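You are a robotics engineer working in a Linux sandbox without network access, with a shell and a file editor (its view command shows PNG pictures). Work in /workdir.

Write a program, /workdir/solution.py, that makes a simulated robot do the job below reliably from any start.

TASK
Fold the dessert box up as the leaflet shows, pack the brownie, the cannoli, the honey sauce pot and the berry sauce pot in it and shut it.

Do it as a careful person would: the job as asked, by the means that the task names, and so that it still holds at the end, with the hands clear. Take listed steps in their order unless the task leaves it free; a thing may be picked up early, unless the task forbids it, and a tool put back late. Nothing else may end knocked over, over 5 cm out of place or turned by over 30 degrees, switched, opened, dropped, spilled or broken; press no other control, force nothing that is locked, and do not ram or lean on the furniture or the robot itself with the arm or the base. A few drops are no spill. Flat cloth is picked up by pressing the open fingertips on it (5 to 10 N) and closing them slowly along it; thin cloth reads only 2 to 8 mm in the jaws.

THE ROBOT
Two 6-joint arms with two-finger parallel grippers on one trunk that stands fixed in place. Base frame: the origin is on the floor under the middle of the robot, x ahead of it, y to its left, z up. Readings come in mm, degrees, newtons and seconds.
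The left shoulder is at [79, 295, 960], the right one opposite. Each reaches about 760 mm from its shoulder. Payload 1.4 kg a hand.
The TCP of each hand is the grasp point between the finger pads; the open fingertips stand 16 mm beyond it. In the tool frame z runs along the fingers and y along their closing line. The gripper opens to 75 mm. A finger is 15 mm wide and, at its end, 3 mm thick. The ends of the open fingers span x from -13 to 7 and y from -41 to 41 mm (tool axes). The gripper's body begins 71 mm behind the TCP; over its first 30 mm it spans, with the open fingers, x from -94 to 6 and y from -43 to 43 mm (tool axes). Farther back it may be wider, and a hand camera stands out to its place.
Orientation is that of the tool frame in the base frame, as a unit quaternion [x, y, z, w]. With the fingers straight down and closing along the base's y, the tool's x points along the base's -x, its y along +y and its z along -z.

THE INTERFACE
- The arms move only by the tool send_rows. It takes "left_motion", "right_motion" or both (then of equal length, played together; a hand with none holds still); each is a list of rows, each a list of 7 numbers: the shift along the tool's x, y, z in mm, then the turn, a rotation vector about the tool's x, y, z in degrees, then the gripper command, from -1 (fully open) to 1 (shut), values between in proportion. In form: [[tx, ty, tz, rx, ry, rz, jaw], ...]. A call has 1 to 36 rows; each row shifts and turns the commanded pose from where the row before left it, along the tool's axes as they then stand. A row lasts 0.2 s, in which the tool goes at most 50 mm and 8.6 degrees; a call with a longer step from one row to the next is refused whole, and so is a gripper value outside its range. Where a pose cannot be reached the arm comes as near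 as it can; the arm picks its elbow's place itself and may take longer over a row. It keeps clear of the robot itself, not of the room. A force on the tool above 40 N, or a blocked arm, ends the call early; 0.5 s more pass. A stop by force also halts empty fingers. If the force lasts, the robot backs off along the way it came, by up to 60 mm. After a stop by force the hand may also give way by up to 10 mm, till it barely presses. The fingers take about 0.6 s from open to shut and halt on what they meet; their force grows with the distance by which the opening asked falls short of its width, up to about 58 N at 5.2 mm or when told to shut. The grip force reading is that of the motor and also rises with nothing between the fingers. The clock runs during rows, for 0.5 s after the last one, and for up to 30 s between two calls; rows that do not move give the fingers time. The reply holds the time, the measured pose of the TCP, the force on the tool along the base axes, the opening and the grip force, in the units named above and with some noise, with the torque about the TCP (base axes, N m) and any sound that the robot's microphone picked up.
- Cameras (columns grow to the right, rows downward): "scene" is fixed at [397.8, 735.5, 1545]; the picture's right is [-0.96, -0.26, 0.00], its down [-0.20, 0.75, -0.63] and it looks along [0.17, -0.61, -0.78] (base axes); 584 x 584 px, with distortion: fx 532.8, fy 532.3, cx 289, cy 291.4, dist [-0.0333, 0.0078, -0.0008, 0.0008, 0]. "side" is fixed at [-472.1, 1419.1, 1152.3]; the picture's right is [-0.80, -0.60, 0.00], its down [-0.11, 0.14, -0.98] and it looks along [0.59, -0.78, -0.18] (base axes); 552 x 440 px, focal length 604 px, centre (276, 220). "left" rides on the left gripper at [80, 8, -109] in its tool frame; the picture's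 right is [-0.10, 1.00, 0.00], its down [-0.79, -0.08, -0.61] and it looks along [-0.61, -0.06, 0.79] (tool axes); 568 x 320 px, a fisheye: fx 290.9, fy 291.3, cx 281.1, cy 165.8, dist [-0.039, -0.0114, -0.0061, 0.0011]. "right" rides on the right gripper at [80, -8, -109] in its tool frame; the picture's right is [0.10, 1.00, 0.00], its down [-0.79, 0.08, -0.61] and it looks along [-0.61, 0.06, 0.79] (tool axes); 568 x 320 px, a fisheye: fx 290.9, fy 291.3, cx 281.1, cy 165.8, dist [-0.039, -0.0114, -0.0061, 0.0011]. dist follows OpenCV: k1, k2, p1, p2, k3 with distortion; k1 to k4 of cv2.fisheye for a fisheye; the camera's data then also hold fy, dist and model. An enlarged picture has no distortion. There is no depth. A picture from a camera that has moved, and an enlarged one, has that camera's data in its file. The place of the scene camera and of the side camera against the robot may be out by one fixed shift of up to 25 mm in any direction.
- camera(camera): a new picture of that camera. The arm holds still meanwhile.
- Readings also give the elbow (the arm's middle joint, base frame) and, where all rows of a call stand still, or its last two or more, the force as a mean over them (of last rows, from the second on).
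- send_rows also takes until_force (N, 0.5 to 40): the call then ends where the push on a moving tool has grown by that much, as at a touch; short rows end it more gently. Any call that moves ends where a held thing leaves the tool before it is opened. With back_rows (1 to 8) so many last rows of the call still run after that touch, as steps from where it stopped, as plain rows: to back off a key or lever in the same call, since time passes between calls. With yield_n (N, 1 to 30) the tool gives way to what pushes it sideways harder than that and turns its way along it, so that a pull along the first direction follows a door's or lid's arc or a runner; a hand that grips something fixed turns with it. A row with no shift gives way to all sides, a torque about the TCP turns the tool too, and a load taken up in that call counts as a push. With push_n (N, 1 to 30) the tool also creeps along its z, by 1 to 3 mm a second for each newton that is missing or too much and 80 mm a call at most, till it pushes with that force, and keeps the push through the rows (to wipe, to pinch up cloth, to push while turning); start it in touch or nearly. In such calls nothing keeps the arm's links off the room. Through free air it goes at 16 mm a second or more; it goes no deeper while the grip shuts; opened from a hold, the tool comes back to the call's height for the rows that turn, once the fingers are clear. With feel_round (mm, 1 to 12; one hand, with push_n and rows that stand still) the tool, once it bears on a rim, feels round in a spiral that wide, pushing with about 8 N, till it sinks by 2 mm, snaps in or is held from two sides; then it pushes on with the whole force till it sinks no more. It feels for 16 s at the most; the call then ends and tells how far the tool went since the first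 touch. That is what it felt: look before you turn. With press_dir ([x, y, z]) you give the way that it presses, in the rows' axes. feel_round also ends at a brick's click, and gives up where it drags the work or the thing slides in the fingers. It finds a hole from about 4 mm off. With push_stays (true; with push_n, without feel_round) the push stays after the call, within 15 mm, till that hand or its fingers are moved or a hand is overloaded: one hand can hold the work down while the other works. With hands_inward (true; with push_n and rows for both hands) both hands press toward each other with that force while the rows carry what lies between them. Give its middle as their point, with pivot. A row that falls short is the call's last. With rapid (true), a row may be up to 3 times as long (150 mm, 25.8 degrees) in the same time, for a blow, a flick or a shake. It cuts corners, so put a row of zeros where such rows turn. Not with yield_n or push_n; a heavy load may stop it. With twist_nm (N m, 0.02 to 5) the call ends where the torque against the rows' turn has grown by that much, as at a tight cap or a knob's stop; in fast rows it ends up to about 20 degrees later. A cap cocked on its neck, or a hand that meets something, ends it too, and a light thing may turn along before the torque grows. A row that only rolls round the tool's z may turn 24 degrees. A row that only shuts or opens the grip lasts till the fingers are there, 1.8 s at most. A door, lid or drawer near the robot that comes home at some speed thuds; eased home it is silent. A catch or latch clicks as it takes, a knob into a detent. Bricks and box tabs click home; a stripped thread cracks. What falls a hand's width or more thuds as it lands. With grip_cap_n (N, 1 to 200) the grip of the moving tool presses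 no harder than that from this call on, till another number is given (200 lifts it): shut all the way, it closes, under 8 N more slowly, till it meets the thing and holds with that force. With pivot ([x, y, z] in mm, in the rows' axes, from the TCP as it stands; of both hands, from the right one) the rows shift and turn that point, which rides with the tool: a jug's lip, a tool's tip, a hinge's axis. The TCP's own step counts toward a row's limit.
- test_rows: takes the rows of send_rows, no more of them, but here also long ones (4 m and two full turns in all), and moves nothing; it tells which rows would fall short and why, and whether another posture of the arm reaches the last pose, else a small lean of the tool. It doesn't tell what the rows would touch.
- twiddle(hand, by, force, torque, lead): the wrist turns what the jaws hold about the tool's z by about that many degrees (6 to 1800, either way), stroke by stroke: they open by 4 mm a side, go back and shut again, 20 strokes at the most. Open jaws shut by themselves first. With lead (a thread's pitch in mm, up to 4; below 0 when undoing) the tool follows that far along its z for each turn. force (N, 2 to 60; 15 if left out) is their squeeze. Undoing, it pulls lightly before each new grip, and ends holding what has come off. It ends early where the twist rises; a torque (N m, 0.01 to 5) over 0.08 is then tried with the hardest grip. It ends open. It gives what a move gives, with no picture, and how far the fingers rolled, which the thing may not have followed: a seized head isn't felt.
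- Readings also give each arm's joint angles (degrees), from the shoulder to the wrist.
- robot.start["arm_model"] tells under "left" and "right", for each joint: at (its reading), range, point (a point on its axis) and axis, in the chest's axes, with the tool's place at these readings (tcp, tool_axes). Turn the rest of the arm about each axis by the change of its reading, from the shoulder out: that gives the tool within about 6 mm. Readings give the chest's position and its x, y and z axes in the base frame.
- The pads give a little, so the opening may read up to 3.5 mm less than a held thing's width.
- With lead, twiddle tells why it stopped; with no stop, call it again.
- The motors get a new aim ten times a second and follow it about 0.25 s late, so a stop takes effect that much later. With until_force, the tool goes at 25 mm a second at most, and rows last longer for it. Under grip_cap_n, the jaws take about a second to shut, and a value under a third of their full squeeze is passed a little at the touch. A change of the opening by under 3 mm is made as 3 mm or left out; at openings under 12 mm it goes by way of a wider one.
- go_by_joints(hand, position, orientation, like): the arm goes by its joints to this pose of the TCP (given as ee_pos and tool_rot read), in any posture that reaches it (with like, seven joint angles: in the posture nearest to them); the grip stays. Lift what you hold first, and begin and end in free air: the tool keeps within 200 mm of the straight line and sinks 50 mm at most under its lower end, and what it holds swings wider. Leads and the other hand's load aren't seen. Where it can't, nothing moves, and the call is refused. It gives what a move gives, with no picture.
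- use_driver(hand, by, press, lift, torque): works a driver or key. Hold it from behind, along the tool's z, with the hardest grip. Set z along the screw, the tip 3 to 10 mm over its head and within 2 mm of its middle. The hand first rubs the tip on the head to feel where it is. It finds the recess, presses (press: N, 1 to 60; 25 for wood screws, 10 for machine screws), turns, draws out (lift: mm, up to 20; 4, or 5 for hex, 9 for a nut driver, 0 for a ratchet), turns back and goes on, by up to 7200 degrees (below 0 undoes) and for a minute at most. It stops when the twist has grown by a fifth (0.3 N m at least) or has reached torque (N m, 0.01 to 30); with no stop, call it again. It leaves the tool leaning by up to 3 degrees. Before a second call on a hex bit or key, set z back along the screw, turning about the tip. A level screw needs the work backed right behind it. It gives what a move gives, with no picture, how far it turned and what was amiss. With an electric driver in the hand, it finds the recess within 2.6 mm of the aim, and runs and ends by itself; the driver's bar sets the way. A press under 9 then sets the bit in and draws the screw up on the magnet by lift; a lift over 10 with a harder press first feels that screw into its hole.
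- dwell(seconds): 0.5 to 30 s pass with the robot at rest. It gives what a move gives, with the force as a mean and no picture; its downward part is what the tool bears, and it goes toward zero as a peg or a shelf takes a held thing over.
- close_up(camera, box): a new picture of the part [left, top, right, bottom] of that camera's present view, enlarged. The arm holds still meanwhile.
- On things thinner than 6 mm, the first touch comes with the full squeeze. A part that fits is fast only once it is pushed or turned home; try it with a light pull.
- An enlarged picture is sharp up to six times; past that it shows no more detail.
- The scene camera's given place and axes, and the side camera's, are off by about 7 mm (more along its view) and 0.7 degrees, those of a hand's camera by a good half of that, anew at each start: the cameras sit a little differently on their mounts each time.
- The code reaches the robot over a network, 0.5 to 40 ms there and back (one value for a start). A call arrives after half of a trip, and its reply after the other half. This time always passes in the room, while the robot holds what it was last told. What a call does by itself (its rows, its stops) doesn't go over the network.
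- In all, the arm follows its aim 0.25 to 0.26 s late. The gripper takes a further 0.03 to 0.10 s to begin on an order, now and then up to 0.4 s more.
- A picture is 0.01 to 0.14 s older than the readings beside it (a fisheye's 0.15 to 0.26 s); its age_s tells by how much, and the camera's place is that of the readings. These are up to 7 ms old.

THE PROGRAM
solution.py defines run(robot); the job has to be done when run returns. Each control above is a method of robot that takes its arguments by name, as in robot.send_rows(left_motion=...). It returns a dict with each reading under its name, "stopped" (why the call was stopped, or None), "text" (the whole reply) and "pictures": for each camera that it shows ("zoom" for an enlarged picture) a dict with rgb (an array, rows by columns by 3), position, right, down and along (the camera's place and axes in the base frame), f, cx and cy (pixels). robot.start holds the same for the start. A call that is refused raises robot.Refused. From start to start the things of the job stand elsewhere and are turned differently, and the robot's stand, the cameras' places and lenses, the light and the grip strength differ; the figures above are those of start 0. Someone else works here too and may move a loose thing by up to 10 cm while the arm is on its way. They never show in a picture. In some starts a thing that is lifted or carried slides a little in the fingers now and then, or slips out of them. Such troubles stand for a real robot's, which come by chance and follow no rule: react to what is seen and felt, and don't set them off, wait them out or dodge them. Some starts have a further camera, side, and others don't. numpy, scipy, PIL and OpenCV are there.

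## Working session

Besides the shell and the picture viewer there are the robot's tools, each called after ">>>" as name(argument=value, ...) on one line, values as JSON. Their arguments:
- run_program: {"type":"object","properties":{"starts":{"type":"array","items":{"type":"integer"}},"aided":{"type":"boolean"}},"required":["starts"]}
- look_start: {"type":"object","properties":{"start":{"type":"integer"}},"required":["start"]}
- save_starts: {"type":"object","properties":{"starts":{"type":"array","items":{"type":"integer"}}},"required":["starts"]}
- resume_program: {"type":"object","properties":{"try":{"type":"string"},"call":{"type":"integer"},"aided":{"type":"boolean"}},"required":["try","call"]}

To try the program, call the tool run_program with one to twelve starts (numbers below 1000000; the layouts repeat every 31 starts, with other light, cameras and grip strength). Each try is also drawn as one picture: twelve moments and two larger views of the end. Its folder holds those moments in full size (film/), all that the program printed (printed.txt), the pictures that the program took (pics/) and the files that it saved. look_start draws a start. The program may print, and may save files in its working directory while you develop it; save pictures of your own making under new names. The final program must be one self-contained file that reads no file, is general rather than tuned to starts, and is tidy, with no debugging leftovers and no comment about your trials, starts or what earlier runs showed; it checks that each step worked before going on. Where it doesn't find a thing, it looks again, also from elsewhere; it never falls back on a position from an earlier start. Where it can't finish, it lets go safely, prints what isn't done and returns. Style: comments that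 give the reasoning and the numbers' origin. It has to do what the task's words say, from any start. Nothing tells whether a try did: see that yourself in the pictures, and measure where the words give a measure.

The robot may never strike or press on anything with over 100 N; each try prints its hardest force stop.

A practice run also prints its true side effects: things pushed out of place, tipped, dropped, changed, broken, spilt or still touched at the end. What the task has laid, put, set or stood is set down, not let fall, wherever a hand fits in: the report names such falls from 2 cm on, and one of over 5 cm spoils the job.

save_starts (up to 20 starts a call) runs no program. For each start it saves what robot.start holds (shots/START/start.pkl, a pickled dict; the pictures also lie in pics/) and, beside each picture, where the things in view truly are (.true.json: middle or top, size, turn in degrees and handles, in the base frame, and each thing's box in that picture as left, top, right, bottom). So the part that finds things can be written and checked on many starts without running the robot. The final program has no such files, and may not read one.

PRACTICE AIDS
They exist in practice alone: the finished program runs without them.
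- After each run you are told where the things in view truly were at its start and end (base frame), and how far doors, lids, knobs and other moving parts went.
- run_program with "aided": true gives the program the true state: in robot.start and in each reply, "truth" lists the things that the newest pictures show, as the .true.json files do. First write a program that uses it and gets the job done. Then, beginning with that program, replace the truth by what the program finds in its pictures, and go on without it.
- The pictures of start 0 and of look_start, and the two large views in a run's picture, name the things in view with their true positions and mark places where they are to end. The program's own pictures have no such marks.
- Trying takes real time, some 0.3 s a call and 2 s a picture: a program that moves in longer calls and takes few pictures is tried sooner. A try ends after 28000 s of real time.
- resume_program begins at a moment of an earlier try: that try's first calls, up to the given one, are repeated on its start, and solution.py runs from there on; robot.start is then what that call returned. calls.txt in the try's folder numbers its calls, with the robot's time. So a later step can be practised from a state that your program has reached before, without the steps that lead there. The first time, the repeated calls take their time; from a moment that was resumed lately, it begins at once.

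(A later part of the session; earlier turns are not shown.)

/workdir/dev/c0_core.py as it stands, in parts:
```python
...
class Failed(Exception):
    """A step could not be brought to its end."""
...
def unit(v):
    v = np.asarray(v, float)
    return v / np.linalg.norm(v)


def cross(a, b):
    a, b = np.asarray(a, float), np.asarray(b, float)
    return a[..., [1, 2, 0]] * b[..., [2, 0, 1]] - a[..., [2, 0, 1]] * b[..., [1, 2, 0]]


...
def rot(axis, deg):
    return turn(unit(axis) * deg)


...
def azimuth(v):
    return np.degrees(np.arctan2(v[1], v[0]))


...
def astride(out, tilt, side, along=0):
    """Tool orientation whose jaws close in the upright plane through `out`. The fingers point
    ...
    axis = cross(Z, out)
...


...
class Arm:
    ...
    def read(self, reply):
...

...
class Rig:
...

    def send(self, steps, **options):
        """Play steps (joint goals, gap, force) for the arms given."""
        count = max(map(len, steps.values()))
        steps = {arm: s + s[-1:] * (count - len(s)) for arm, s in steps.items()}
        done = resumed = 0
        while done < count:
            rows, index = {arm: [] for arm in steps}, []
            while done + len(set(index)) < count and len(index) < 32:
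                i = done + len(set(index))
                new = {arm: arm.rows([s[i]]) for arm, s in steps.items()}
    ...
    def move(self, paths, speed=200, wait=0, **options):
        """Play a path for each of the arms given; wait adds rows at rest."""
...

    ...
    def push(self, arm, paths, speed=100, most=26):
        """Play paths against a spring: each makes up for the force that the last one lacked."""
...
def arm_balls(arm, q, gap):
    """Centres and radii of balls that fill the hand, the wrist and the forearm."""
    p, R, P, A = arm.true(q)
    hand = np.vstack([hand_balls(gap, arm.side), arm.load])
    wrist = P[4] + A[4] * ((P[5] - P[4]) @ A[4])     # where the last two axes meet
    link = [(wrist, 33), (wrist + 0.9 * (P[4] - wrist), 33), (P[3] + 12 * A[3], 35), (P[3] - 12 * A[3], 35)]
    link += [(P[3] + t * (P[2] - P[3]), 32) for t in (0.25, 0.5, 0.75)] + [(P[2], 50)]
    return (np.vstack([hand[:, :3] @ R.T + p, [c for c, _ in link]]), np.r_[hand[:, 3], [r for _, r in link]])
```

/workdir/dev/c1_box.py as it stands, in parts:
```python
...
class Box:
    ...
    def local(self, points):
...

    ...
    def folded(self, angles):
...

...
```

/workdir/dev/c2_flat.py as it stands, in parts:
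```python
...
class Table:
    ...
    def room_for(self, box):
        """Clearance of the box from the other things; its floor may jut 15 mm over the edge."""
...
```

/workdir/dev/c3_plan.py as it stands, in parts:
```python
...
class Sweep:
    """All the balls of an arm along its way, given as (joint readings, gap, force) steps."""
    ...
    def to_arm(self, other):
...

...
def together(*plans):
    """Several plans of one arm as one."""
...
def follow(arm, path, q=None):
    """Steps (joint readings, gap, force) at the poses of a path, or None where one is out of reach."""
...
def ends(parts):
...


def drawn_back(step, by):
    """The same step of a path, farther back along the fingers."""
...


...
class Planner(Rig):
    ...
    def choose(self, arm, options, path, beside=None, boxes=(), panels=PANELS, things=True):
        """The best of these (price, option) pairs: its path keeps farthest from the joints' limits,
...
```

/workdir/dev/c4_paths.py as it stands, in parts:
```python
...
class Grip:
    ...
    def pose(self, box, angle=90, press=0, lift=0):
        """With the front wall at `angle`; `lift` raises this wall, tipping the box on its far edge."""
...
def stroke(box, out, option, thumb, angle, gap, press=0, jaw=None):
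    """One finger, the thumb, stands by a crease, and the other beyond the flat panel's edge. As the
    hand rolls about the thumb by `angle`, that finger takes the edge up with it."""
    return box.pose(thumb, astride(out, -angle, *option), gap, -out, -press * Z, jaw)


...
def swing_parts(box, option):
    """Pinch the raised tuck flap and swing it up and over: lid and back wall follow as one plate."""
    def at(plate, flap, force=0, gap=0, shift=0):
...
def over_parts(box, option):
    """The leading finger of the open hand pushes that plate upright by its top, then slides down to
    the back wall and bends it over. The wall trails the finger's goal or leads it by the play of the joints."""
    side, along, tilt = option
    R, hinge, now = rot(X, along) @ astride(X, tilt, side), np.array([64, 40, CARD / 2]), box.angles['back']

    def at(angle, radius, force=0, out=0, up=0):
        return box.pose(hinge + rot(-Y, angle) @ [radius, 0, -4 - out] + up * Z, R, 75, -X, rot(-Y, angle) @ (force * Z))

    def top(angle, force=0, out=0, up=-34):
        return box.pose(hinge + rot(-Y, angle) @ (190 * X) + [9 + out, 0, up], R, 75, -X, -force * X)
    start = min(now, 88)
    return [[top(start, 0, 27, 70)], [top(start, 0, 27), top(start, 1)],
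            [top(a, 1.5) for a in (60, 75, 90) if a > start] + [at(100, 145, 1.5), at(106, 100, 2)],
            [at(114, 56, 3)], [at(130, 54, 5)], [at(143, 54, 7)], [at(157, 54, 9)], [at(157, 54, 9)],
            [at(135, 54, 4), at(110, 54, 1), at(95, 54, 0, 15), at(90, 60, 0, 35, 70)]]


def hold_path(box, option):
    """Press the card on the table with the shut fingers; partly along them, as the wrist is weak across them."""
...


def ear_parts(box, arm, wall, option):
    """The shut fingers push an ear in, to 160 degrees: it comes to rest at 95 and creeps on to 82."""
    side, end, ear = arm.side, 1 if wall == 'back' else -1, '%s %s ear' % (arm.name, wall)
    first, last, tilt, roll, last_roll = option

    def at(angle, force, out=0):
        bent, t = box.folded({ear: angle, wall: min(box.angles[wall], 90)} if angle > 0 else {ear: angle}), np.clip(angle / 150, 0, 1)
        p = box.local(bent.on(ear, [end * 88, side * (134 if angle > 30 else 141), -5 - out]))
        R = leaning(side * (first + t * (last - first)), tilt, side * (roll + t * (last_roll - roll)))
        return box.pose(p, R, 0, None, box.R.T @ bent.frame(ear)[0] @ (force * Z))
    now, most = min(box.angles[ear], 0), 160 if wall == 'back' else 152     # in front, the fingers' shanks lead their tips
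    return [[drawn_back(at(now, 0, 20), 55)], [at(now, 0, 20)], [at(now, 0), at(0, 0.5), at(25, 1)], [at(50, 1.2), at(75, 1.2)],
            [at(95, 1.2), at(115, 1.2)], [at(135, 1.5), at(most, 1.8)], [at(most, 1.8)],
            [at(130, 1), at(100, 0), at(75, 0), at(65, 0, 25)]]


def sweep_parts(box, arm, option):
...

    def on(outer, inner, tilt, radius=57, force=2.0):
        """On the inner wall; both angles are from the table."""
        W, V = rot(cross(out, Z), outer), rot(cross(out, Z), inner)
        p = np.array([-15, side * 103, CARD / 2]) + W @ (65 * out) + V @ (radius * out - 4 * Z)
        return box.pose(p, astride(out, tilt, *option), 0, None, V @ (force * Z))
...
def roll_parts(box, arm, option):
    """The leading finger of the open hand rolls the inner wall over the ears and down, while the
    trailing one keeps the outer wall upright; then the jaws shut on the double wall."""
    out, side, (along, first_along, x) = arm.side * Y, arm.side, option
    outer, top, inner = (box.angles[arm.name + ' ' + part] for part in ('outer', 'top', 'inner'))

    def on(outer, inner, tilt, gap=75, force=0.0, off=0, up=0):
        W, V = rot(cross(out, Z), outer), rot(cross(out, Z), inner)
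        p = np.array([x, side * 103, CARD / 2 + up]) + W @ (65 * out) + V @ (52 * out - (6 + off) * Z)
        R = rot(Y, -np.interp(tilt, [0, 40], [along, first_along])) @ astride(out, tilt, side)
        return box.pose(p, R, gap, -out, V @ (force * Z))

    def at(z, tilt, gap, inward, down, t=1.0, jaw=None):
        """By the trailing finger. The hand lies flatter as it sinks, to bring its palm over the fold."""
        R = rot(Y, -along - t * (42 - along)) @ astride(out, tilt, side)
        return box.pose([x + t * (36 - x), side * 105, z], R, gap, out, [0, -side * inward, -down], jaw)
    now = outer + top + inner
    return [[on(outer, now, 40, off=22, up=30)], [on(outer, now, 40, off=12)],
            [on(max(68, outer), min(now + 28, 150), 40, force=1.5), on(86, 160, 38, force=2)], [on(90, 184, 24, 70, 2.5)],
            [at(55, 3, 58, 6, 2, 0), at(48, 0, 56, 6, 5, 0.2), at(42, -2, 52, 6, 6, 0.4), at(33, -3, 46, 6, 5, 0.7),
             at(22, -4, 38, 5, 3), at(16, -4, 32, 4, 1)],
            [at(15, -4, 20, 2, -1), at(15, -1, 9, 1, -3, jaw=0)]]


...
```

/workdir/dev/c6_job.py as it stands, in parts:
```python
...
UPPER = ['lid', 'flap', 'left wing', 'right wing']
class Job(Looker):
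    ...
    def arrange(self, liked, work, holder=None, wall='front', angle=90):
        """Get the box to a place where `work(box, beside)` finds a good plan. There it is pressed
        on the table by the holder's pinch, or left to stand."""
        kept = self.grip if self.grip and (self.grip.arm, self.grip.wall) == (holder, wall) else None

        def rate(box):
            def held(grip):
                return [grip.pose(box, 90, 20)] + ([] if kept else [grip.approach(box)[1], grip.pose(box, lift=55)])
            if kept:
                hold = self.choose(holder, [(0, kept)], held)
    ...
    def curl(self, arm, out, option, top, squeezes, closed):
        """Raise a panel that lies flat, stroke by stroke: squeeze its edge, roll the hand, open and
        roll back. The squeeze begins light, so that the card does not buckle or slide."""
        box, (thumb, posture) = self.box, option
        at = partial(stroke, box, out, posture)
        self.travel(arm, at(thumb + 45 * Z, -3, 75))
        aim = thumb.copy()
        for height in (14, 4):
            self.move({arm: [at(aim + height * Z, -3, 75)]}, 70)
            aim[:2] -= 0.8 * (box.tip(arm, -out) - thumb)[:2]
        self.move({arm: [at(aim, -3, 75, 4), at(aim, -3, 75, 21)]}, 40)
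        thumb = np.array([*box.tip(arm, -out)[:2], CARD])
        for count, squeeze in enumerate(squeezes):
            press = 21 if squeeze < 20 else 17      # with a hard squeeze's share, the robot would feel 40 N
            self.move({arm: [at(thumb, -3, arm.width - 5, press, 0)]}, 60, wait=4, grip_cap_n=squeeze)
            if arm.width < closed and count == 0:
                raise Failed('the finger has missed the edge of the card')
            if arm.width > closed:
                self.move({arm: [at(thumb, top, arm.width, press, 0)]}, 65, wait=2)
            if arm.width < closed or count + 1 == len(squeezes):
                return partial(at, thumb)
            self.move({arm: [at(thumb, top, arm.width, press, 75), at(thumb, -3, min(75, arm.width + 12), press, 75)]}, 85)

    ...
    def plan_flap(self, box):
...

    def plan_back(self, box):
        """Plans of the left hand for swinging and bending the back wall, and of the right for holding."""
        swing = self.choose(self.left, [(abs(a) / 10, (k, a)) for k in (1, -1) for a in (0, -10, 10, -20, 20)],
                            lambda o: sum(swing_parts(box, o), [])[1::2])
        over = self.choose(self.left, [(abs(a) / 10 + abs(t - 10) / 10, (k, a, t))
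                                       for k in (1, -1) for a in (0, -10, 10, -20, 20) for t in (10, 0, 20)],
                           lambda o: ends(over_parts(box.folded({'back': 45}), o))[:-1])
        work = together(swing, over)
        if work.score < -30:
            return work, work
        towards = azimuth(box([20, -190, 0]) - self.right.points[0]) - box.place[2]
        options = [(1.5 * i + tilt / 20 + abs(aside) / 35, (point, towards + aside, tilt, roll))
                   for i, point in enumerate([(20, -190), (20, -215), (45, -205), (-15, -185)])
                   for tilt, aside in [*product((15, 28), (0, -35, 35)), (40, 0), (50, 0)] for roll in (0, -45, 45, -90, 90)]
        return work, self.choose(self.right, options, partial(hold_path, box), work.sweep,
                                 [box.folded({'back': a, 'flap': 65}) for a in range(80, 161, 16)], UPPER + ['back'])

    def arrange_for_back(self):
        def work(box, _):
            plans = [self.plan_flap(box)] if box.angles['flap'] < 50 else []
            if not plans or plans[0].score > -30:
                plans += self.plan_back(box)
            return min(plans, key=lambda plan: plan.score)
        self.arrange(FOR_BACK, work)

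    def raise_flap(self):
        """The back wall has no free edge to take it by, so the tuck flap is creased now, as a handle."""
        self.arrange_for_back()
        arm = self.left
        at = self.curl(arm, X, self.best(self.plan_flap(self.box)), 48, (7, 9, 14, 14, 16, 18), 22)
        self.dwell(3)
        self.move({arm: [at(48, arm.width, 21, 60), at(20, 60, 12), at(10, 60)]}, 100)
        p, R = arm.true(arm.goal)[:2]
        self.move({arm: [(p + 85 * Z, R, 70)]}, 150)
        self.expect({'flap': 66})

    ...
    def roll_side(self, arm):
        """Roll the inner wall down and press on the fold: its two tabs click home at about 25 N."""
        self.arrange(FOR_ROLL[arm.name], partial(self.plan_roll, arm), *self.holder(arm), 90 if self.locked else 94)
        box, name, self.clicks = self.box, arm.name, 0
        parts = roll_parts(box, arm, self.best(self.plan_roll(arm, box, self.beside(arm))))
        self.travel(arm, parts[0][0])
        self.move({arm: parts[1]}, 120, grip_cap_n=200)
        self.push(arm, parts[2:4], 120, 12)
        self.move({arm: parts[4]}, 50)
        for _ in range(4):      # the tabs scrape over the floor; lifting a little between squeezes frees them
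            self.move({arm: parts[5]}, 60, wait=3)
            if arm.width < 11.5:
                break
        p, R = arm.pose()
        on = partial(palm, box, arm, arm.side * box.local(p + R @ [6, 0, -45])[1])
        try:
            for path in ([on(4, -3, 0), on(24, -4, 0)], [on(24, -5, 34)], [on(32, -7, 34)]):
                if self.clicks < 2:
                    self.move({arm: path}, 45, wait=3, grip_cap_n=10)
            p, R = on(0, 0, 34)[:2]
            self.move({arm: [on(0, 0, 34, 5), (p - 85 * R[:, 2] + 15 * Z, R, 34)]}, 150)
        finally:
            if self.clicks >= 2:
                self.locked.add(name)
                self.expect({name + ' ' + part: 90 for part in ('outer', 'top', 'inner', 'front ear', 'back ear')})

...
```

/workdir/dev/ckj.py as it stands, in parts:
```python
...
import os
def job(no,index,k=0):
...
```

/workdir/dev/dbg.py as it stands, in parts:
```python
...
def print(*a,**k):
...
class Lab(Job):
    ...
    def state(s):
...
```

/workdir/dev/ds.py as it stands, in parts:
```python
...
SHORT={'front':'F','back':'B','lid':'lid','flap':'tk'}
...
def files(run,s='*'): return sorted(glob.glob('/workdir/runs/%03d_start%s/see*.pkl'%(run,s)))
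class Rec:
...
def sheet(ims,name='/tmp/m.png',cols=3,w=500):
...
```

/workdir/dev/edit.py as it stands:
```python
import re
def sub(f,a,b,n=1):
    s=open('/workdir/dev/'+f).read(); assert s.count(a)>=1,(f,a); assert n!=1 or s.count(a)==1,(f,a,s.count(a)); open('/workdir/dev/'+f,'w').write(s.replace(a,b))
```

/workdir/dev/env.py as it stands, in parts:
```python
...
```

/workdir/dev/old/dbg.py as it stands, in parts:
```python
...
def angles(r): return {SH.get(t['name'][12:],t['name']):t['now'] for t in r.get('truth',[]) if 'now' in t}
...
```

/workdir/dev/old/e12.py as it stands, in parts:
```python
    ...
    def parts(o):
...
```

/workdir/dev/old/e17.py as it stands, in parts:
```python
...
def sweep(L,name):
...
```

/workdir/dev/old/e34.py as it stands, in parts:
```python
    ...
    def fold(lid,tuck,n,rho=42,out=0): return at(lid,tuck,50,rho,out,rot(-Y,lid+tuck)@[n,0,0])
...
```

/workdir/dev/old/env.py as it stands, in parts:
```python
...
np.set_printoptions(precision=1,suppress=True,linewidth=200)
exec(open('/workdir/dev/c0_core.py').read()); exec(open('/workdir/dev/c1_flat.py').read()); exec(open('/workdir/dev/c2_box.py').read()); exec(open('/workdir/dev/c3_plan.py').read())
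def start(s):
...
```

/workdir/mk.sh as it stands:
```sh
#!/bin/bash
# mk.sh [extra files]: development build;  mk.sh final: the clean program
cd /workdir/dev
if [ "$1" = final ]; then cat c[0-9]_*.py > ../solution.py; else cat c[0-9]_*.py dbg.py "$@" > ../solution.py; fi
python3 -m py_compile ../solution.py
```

View /tmp/m.png

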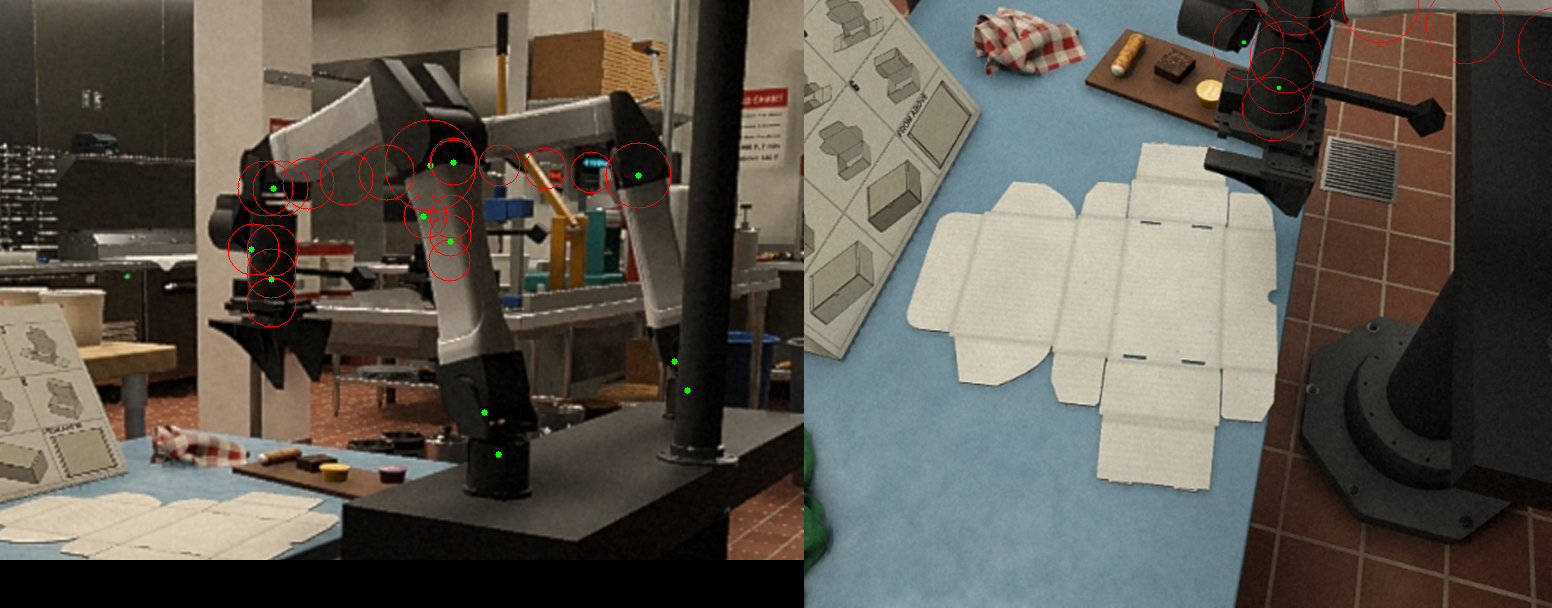

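```bash
cd /workdir; cat > /tmp/e.py <<'E'
exec(open('/workdir/dev/edit.py').read())
sub('c0_core.py','''    """Centres and radii of balls that fill the hand, the wrist and the forearm."""''','''    """Centres and radii of balls that fill the hand and the arm. The forearm is cranked at the elbow."""''')
sub('c0_core.py','''    link = [(wrist, 33), (wrist + 0.9 * (P[4] - wrist), 33), (P[3] + 12 * A[3], 35), (P[3] - 12 * A[3], 35)]
    link += [(P[3] + t * (P[2] - P[3]), 32) for t in (0.25, 0.5, 0.75)] + [(P[2], 50)]
''','''    crank = P[2] + 62 * unit(cross(P[3] - P[2], A[2]))
    link = [(wrist, 33), (wrist + 1.2 * (P[4] - wrist), 33), (P[3] + 12 * A[3], 35), (P[3] - 12 * A[3], 35)]
    link += [(P[3] + t * (crank - P[3]), 30 + 10 * t) for t in (0.17, 0.34, 0.51, 0.68, 0.85)] + [((P[2] + crank) / 2, 55)]
    link += [(P[2] + t * (P[1] - P[2]), 38) for t in (0.1, 0.3, 0.5, 0.7)]
''')
# resume after force stops in contact
sub('c0_core.py','''            row = re.search(r'row (\\d+).*left the tool', stopped or '')
            if not row or resumed > 3 or any(len(arm.load) for arm in rows):
                raise Failed(stopped or 'out of reach')
            # Card that slides out of the jaws is no fault. Go on from that row; the stop has let
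            # both hands go slack, so build their forces up anew.
''','''            row = re.search(r'row (\\d+).*(left the tool%s)' % ('|passed its limit' if persist else ''), stopped or '')
            if not row or resumed > 3 or any(len(arm.load) for arm in rows):
                raise Failed(stopped or 'out of reach')
            # Card that slides out of the jaws is no fault. Go on from that row; the stop has let
            # both hands go slack, so build their forces up anew.
''')
sub('c0_core.py','''    def send(self, steps, **options):
        """Play steps (joint goals, gap, force) for the arms given."""''','''    def send(self, steps, persist=False, **options):
        """Play steps (joint goals, gap, force) for the arms given. With `persist`, go on after the
        jolt of card that snaps through, which the robot feels as a blow."""''')
sub('c4_paths.py','''    return box.pose(thumb, astride(out, -angle, *option), gap, -out, -press * Z, jaw)''',
'''    return box.pose(thumb, astride(out, -angle, *option), gap, -out, -press * (Z + 0.18 * out), jaw)''')
sub('c4_paths.py','''    hand rolls about the thumb by `angle`, that finger takes the edge up with it."""''','''    hand rolls about the thumb by `angle`, that finger takes the edge up with it. The hand also pulls
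    a little inwards, which keeps the thumb from creeping onto the panel."""''')
sub('c4_paths.py','''    the back wall and bends it over. The wall trails the finger's goal or leads it by the play of the joints."""''',
'''    the back wall and bends it over. It comes down late, so that the push never has over 3 N along
    the table: more would turn the blank about the holding finger."""''')
sub('c4_paths.py','''[at(100, 145, 1.5), at(106, 100, 2)],
            [at(114, 56, 3)], [at(130, 54, 5)], [at(143, 54, 7)],''','''[at(100, 145, 1.5), at(108, 120, 1.7)],
            [at(120, 105, 2)], [at(134, 75, 3.5)], [at(143, 54, 7)],''')
sub('c4_paths.py','''    now, most = min(box.angles[ear], 0), 160 if wall == 'back' else 152     # in front, the fingers' shanks lead their tips
    return [[drawn_back(at(now, 0, 20), 55)], [at(now, 0, 20)], [at(now, 0), at(0, 0.5), at(25, 1)], [at(50, 1.2), at(75, 1.2)],
''','''    # A back ear has been bent backwards, so the fingers begin beyond its whole length. In front,
    # their shanks lead their tips.
    behind, most = (at(0, 0, 66, 131), 160) if wall == 'back' else (at(0, 0, 20), 152)
    return [[drawn_back(behind, 55)], [behind], [at(0, 0, 15, 134), at(0, 0.5), at(25, 1)], [at(50, 1.2), at(75, 1.2)],
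''')
sub('c4_paths.py','''    def at(angle, force, out=0):
        bent,''','''    def at(angle, force, out=0, y=141):
        bent,''')
sub('c4_paths.py','''side * (134 if angle > 30 else 141)''','''side * (134 if angle > 30 else y)''')
sub('c4_paths.py','''    outer, top, inner = (box.angles[arm.name + ' ' + part] for part in ('outer', 'top', 'inner'))

    def on(outer''','''
    def on(outer''')
sub('c4_paths.py','''    def at(z, tilt, gap, inward, down, t=1.0, jaw=None):
        """By the trailing finger. The hand lies flatter as it sinks, to bring its palm over the fold."""
        R = rot(Y, -along - t * (42 - along)) @ astride(out, tilt, side)
''','''    def at(z, tilt, gap, inward, down, t=1.0, jaw=None):
        """By the trailing finger. The hand lies flatter as it sinks, to bring its palm over the fold."""
        R = rot(Y, -np.interp(tilt, [3, 40], [along + t * (42 - along), first_along])) @ astride(out, tilt, side)
''')
sub('c4_paths.py','''    now = outer + top + inner
    return [[on(outer, now, 40, off=22, up=30)], [on(outer, now, 40, off=12)],
            [on(max(68, outer), min(now + 28, 150), 40, force=1.5), on(86, 160, 38, force=2)], [on(90, 184, 24, 70, 2.5)],
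''','''    if box.angles[arm.name + ' inner'] < 30:
        upright = [[on(68, 125, 40, force=1.5), on(86, 160, 38, force=2)], [on(90, 184, 24, 70, 2.5)]]
    else:       # once rolled, the inner wall no longer brings the outer one up: it would jam on the ears
        upright = [[on(68, 125, 40), at(44, 40, 66, 7, 0, 0)], [at(48, 22, 64, 7, 0, 0)]]
    return [[on(45, 95, 40, off=20, up=30)], [on(45, 95, 40, off=10)], *upright,
''')
sub('c6_job.py','''self.move({arm: [at(thumb, top, arm.width, press, 75), at(thumb, -3, min(75, arm.width + 12), press, 75)]}, 85)''',
'''# The opening thumb bumps down, so the hand eases off first.
            self.move({arm: [at(thumb, top, arm.width, 13, 0), at(thumb, top, arm.width, 13, 75),
                             at(thumb, -3, min(75, arm.width + 12), 15, 75)]}, 85)''')
sub('c6_job.py','(7, 9, 14, 14, 16, 18)','(10, 11, 14, 14, 16, 18)')
sub('c6_job.py','''        swing = self.choose(self.left, [(abs(a) / 10, (k, a)) for k in (1, -1) for a in (0, -10, 10, -20, 20)],
                            lambda o: sum(swing_parts(box, o), [])[1::2])
        over = self.choose(self.left, [(abs(a) / 10 + abs(t - 10) / 10, (k, a, t))
                                       for k in (1, -1) for a in (0, -10, 10, -20, 20) for t in (10, 0, 20)],
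                           lambda o: ends(over_parts(box.folded({'back': 45}), o))[:-1])
        work = together(swing, over)
        if work.score < -30:
            return work, work
        towards = azimuth(box([20, -190, 0]) - self.right.points[0]) - box.place[2]
        options = [(1.5 * i + tilt / 20 + abs(aside) / 35, (point, towards + aside, tilt, roll))
                   for i, point in enumerate([(20, -190), (20, -215), (45, -205), (-15, -185)])
                   for tilt, aside in [*product((15, 28), (0, -35, 35)), (40, 0), (50, 0)] for roll in (0, -45, 45, -90, 90)]
        return work, self.choose(self.right, options, partial(hold_path, box), work.sweep,
                                 [box.folded({'back': a, 'flap': 65}) for a in range(80, 161, 16)], UPPER + ['back'])
''','''        towards = azimuth(box([20, -190, 0]) - self.right.points[0]) - box.place[2]
        options = [(i + tilt / 20 + abs(aside) / 35, (point, towards + aside, tilt, roll))
                   for i, point in enumerate([(20, -190), (20, -215), (45, -205), (-15, -185)])
                   for tilt, aside in [*product((15, 28), (0, -35, 35)), (40, 0), (50, 0)] for roll in (0, -45, 45, -90, 90)]
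        hold = partial(self.choose, self.right, options, partial(hold_path, box), panels=UPPER + ['back'],
                       boxes=[box.folded({'back': a, 'flap': 65}) for a in range(80, 161, 16)])
        roughly = follow(self.right, hold_path(box, ((20, -200), towards, 35, 0)))
        beside = roughly and Sweep(self.right, roughly)
        leans = (0, -10, 10, -20, 20, -30)
        swing = self.choose(self.left, [(abs(a) / 10, (k, a)) for k in (1, -1) for a in leans],
                            lambda o: sum(swing_parts(box, o), [])[1::2], beside, 15)
        over = self.choose(self.left, [(abs(a) / 10 + abs(t - 10) / 10, (k, a, t)) for k in (1, -1) for a in leans for t in (10, 0, 20)],
                           lambda o: ends(over_parts(box.folded({'back': 45}), o))[:-1], beside)
        work = together(swing, over)
        return work, hold(work.sweep) if work.score > -30 else work
'''.replace(", beside, 15)",", beside)"))
sub('c6_job.py','''        self.move({arm: parts[4]}, 50)
        for _ in range(4):      # the tabs scrape over the floor; lifting a little between squeezes frees them
            self.move({arm: parts[5]}, 60, wait=3)
            if arm.width < 11.5:
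                break
        p, R = arm.pose()
        on = partial(palm, box, arm, arm.side * box.local(p + R @ [6, 0, -45])[1])
        try:
            for path in ([on(4, -3, 0), on(24, -4, 0)], [on(24, -5, 34)], [on(32, -7, 34)]):
                if self.clicks < 2:
                    self.move({arm: path}, 45, wait=3, grip_cap_n=10)
''','''        self.move({arm: parts[4]}, 50, persist=True)
        for _ in range(4):      # the tabs scrape over the floor; lifting a little between squeezes frees them
            self.move({arm: parts[5]}, 60, wait=3, persist=True)
            if arm.width < 11.5:
                break
        else:
            raise Failed('the inner wall has jammed')
        p, R = arm.pose()
        on = partial(palm, box, arm, arm.side * box.local(p + R @ [6, 0, -45])[1])
        try:
            # The tabs are over their slots only while the jaws are shut, but then the pads' friction
            # takes up much of the push. So the jaws open a little and shut again under the load.
            self.move({arm: [on(4, -3, 0), on(26, -4, 0)]}, 45, wait=3, grip_cap_n=8)
            for force, squeeze in ((27, 8), (29, 12), (31, 8), (31, 18)):
                if self.clicks < 2:
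                    self.move({arm: [on(force, -4, 14)]}, 45, wait=2, grip_cap_n=squeeze)
                if self.clicks < 2:
                    self.move({arm: [on(force, -4, 0)]}, 45, wait=6)
''')
E
python3 /tmp/e.py; cat > /tmp/a.py <<'E'
exec(open('/workdir/dev/ckj.py').read())
J=job(17,1); b=J.box.folded({'front':60}); print(J.table.edge)
for yaw in (50,56,62,70):
  for x in (415,430,450):
    row=''
    for y in (100,140,180,220):
        B=b.at((x,y,yaw)); room=J.table.room_for(B)
        if room<-2: row+='   %4d        |'%room; continue
        w,h=J.plan_back(B.folded({'flap':66})); f=J.plan_flap(B)
        row+='%3d %3d %3d %3d'%(min(room,99),max(f.score,-99),max(w.score,-99),max(h.score,-99))
        if h.sweep and h is not w: row+=' r%d a%d %s %s|'%(h.sweep.room,h.sweep.to_arm(w.sweep),w.option[0][1],(h.option[0],*h.option[2:]))
    print(yaw,x,row,flush=True)
E
export OMP_NUM_THREADS=1 OPENBLAS_NUM_THREADS=1; time python3 /tmp/a.py
```

```text
328.0
50 415     -16        |  1  14  16   8 r18 a64 -10 ((-15, -185), 28, -90)|  1  14  16   6 r23 a60 -10 ((20, -215), 40, 0)|  1   6  -1   3 r38 a107 -10 ((20, -215), 50, -45)|
50 430     -16        | 16  14  16   3 r29 a43 -10 ((20, -215), 40, 0)| 16   7   5   5 r11 a60 -10 ((20, -215), 40, 0)| 16 -12 -99 -99
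50 450     -16        | 27 -16  -9   3 r15 a74 -20 ((20, -215), 40, 0)| 36 -99 -99 -99 36 -14 -99 -99
56 415   0  18  17  -3 r6 a58 -20 ((-15, -185), 28, -45)|  0  18  17   2 r24 a54 -20 ((20, -215), 40, 0)|  0  18  16  -6 r35 a14 0 ((20, -215), 50, 0)|  0  14  16  -3 r24 a85 -10 ((20, -215), 50, -45)|
56 430   3  18  17  -5 r28 a36 -20 ((20, -215), 40, 0)| 15  18  16   2 r12 a22 -10 ((20, -215), 40, 0)| 15  14  16  -6 r28 a40 -10 ((20, -215), 50, 0)| 15  14  16  -3 r14 a86 -10 ((20, -215), 50, -45)|
56 450   1  14  16  -4 r14 a4 -10 ((20, -215), 40, 0)| 35  14  16  -6 r30 a21 -10 ((20, -215), 50, 0)| 35  14  16  -6 r14 a41 -10 ((20, -215), 50, 0)| 35 -26 -25  -8 r6 a82 -20 ((20, -190), 50, -45)|
62 415   1  20  17   2 r25 a40 -30 ((20, -215), 40, 0)|  1  20  17  -7 r3 a2 -10 ((20, -215), 40, 0)|  1  18  17  -7 r22 a-4 0 ((20, -215), 50, 0)|  1  18  16 -10 r17 a15 0 ((20, -190), 50, -45)|
62 430  16  19  17 -10 r47 a-4 -10 ((20, -190), 50, -45)| 16  18  17  -8 r41 a9 -10 ((20, -190), 50, -45)| 16  18  16  -8 r11 a-5 0 ((20, -215), 50, 0)| 16  18  16 -10 r3 a14 0 ((20, -190), 50, -45)|
62 450  17  18  17 -11 r43 a-7 -10 ((20, -190), 50, -45)| 36  18  17  -9 r31 a8 -10 ((20, -190), 50, -45)| 36  14  16  -8 r14 a28 -10 ((20, -190), 50, -45)| 36  14  16 -13 r30 a48 -10 ((-15, -185), 50, -90)|
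70 415   3  20  18  -9 r27 a-7 -20 ((20, -190), 40, -45)|  3  20  18 -13 r21 a-1 -20 ((20, -215), 50, 0)|  3  20  17 -10 r20 a-1 -10 ((20, -190), 50, -45)|  3  20  17 -17 r30 a25 -10 ((-15, -185), 50, -90)|
70 430  18  20  18 -12 r16 a-10 -20 ((20, -190), 40, -45)| 18  20  18 -12 r29 a20 -20 ((20, -215), 50, -90)| 18  20  17 -11 r7 a0 -10 ((20, -190), 50, -45)| 18  18  17 -18 r15 a26 -10 ((-15, -185), 50, -45)|
70 450  38  20  18 -15 r1 a6 -20 ((-15, -185), 28, -90)| 38  20  17 -13 r16 a13 -20 ((20, -215), 50, -90)| 38  18  17 -14 r9 a-4 -10 ((20, -190), 50, -90)| 38  18  17 -20 r17 a20 -10 ((-15, -185), 50, -90)|
real	1m7.529s
user	1m7.260s
sys	0m0.076s
```

```bash
cd /workdir; ./mk.sh; cat > /tmp/a.py <<'E'
exec(open('/workdir/dev/ds.py').read())
for s in (0,):
    for f in files(68,s):
        r=Rec(f)
        if r.kind=='sense': print(r.tag,r.state['index'],[v.name+str(v.rgb.shape[:2]) for v in r.views][:1],[v.name for v in r.views][1:],r.creases and [SHORT[c] for c in r.creases],r.state['grip'] and r.state['grip']['arm'])
        else: print(r.tag,r.kind,[(v.name,v.rgb.shape) for v in r.views][:2])
print(len(files(68)))
E
python3 /tmp/a.py | cut -c1-120
```

```text
068/0:001 survey [('right', (320, 568, 3)), ('right', (320, 568, 3))]
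068/0:002 survey [('left', (320, 568, 3)), ('left', (320, 568, 3))]
068/0:003 0 ['scene(584, 584)'] ['side'] () None
068/0:004 1 ['left(320, 568)'] ['scene', 'side'] ['F'] None
068/0:005 1 ['left(320, 568)'] ['scene', 'side'] ['F'] None
068/0:006 1 ['left(320, 568)'] ['scene', 'side'] ['F'] None
068/0:007 1 ['left(320, 568)'] ['scene', 'side'] ['F'] None
068/0:008 2 ['left(320, 568)'] ['scene', 'side'] ['F'] None
068/0:009 2 ['left(320, 568)'] ['scene', 'side'] ['tk'] None
068/0:010 2 ['left(320, 568)'] ['scene', 'side'] ['tk'] None
068/0:011 3 ['left(320, 568)'] ['scene', 'side', 'right'] ['B', 'tk'] None
068/0:012 3 ['left(320, 568)'] ['right', 'scene', 'side'] ['B', 'lid', 'lbe', 'rbe'] None
068/0:013 3 ['left(320, 568)'] ['right', 'scene', 'side'] ['B', 'lid', 'lbe', 'rbe'] None
068/0:014 4 ['left(320, 568)'] ['scene', 'side'] ['F'] None
068/0:015 4 ['left(320, 568)'] ['scene', 'side'] ['F'] None
068/0:016 4 ['scene(584, 584)'] ['side', 'left'] () left
068/0:017 4 ['scene(584, 584)'] ['side', 'left'] ['rO', 'rT', 'rI', 'rbe', 'rfe', 'B'] left
068/0:018 4 ['scene(584, 584)'] ['side', 'left'] ['rO', 'rT', 'rI', 'rbe', 'rfe', 'B'] left
068/0:019 4 ['scene(584, 584)'] ['side', 'left'] ['rO', 'rT', 'rI', 'rbe', 'rfe', 'B'] left
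068/0:020 4 ['scene(584, 584)'] ['side', 'left'] () left
068/0:021 4 ['scene(584, 584)'] ['side', 'left'] ['rO', 'rT', 'rI', 'rbe', 'rfe', 'B'] left
068/0:022 4 ['right(320, 568)'] ['scene', 'side', 'left'] () left
068/0:023 4 ['right(320, 568)'] ['scene', 'side', 'left'] ['rO', 'rT', 'rI', 'rbe', 'rfe', 'B'] left
068/0:024 4 ['right(320, 568)'] ['scene', 'side', 'left'] ['rO', 'rT', 'rI', 'rbe', 'rfe', 'B'] left
068/0:025 4 ['right(320, 568)'] ['scene', 'side', 'left'] ['rO', 'rT', 'rI', 'rbe', 'rfe', 'B'] left
068/0:026 5 ['left(320, 568)'] ['right', 'scene', 'side'] ['F'] None
068/0:027 5 ['left(320, 568)'] ['scene', 'side', 'right'] () right
068/0:028 5 ['left(320, 568)'] ['scene', 'side', 'right'] ['lO', 'lT', 'lI', 'lbe', 'lfe', 'B'] right
068/0:029 5 ['left(320, 568)'] ['scene', 'side', 'right'] ['lO', 'lT', 'lI', 'lbe', 'lfe', 'B'] right
068/0:030 5 ['left(320, 568)'] ['scene', 'side', 'right'] ['lO', 'lT', 'lI', 'lbe', 'lfe', 'B'] right
068/0:031 5 ['left(320, 568)'] ['scene', 'side', 'right'] ['lO', 'lT', 'lI', 'lbe', 'lfe', 'B'] right
068/0:032 5 ['left(320, 568)'] ['scene', 'side', 'right'] () right
068/0:033 5 ['left(320, 568)'] ['scene', 'side', 'right'] ['lO', 'lT', 'lI', 'lbe', 'lfe', 'B'] right
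068/0:034 5 ['left(320, 568)'] ['scene', 'side', 'right'] ['lO', 'lT', 'lI', 'lbe', 'lfe', 'B'] right
068/0:035 7 ['right(320, 568)'] ['scene', 'side'] ['F'] None
068/0:036 find [('right', (320, 568, 3)), ('scene', (584, 584, 3))]
068/0:037 find [('right', (320, 568, 3)), ('scene', (584, 584, 3))]
068/0:038 7 ['right(320, 568)'] ['scene', 'side'] () None
068/0:039 find [('right', (320, 568, 3)), ('scene', (584, 584, 3))]
068/0:040 8 ['right(320, 568)'] ['scene', 'side'] () None
068/0:041 find [('right', (320, 568, 3)), ('scene', (584, 584, 3))]
068/0:042 9 ['right(320, 568)'] ['scene', 'side'] () None
068/0:043 find [('right', (320, 568, 3)), ('scene', (584, 584, 3))]
068/0:044 10 ['right(320, 568)'] ['scene', 'side'] () None
068/0:045 11 ['left(320, 568)'] ['scene', 'side', 'right'] () right
068/0:046 11 ['left(320, 568)'] ['scene', 'side', 'right'] ['lw', 'lid'] right
068/0:047 11 ['left(320, 568)'] ['scene', 'side', 'right'] ['lw', 'lid'] right
068/0:048 12 ['left(320, 568)'] ['right', 'scene', 'side'] ['F'] None
068/0:049 12 ['left(320, 568)'] ['scene', 'side'] ['F'] None
068/0:050 12 ['right(320, 568)'] ['scene', 'side', 'left'] () left
068/0:051 12 ['right(320, 568)'] ['scene', 'side', 'left'] ['rw', 'lid'] left
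068/0:052 13 ['left(320, 568)'] ['scene', 'side'] ['F'] None
068/0:053 13 ['left(320, 568)'] ['scene', 'side'] ['lid', 'tk'] None
068/0:054 14 ['left(320, 568)'] ['right', 'scene', 'side'] ['lid', 'tk'] None
348
```

```bash
cd /workdir; cat > /tmp/a.py <<'E'
exec(open('/workdir/dev/ds.py').read())
ims=[]
for t in ('0/see011','0/see018','0/see029','0/see047'):
    r=Rec('/workdir/runs/068_start%s.pkl'%t); ims+=[v.rgb for v in r.views[:3]]
sheet(ims,cols=3,w=500)
E
python3 /tmp/a.py
```

```text
(no output)
```

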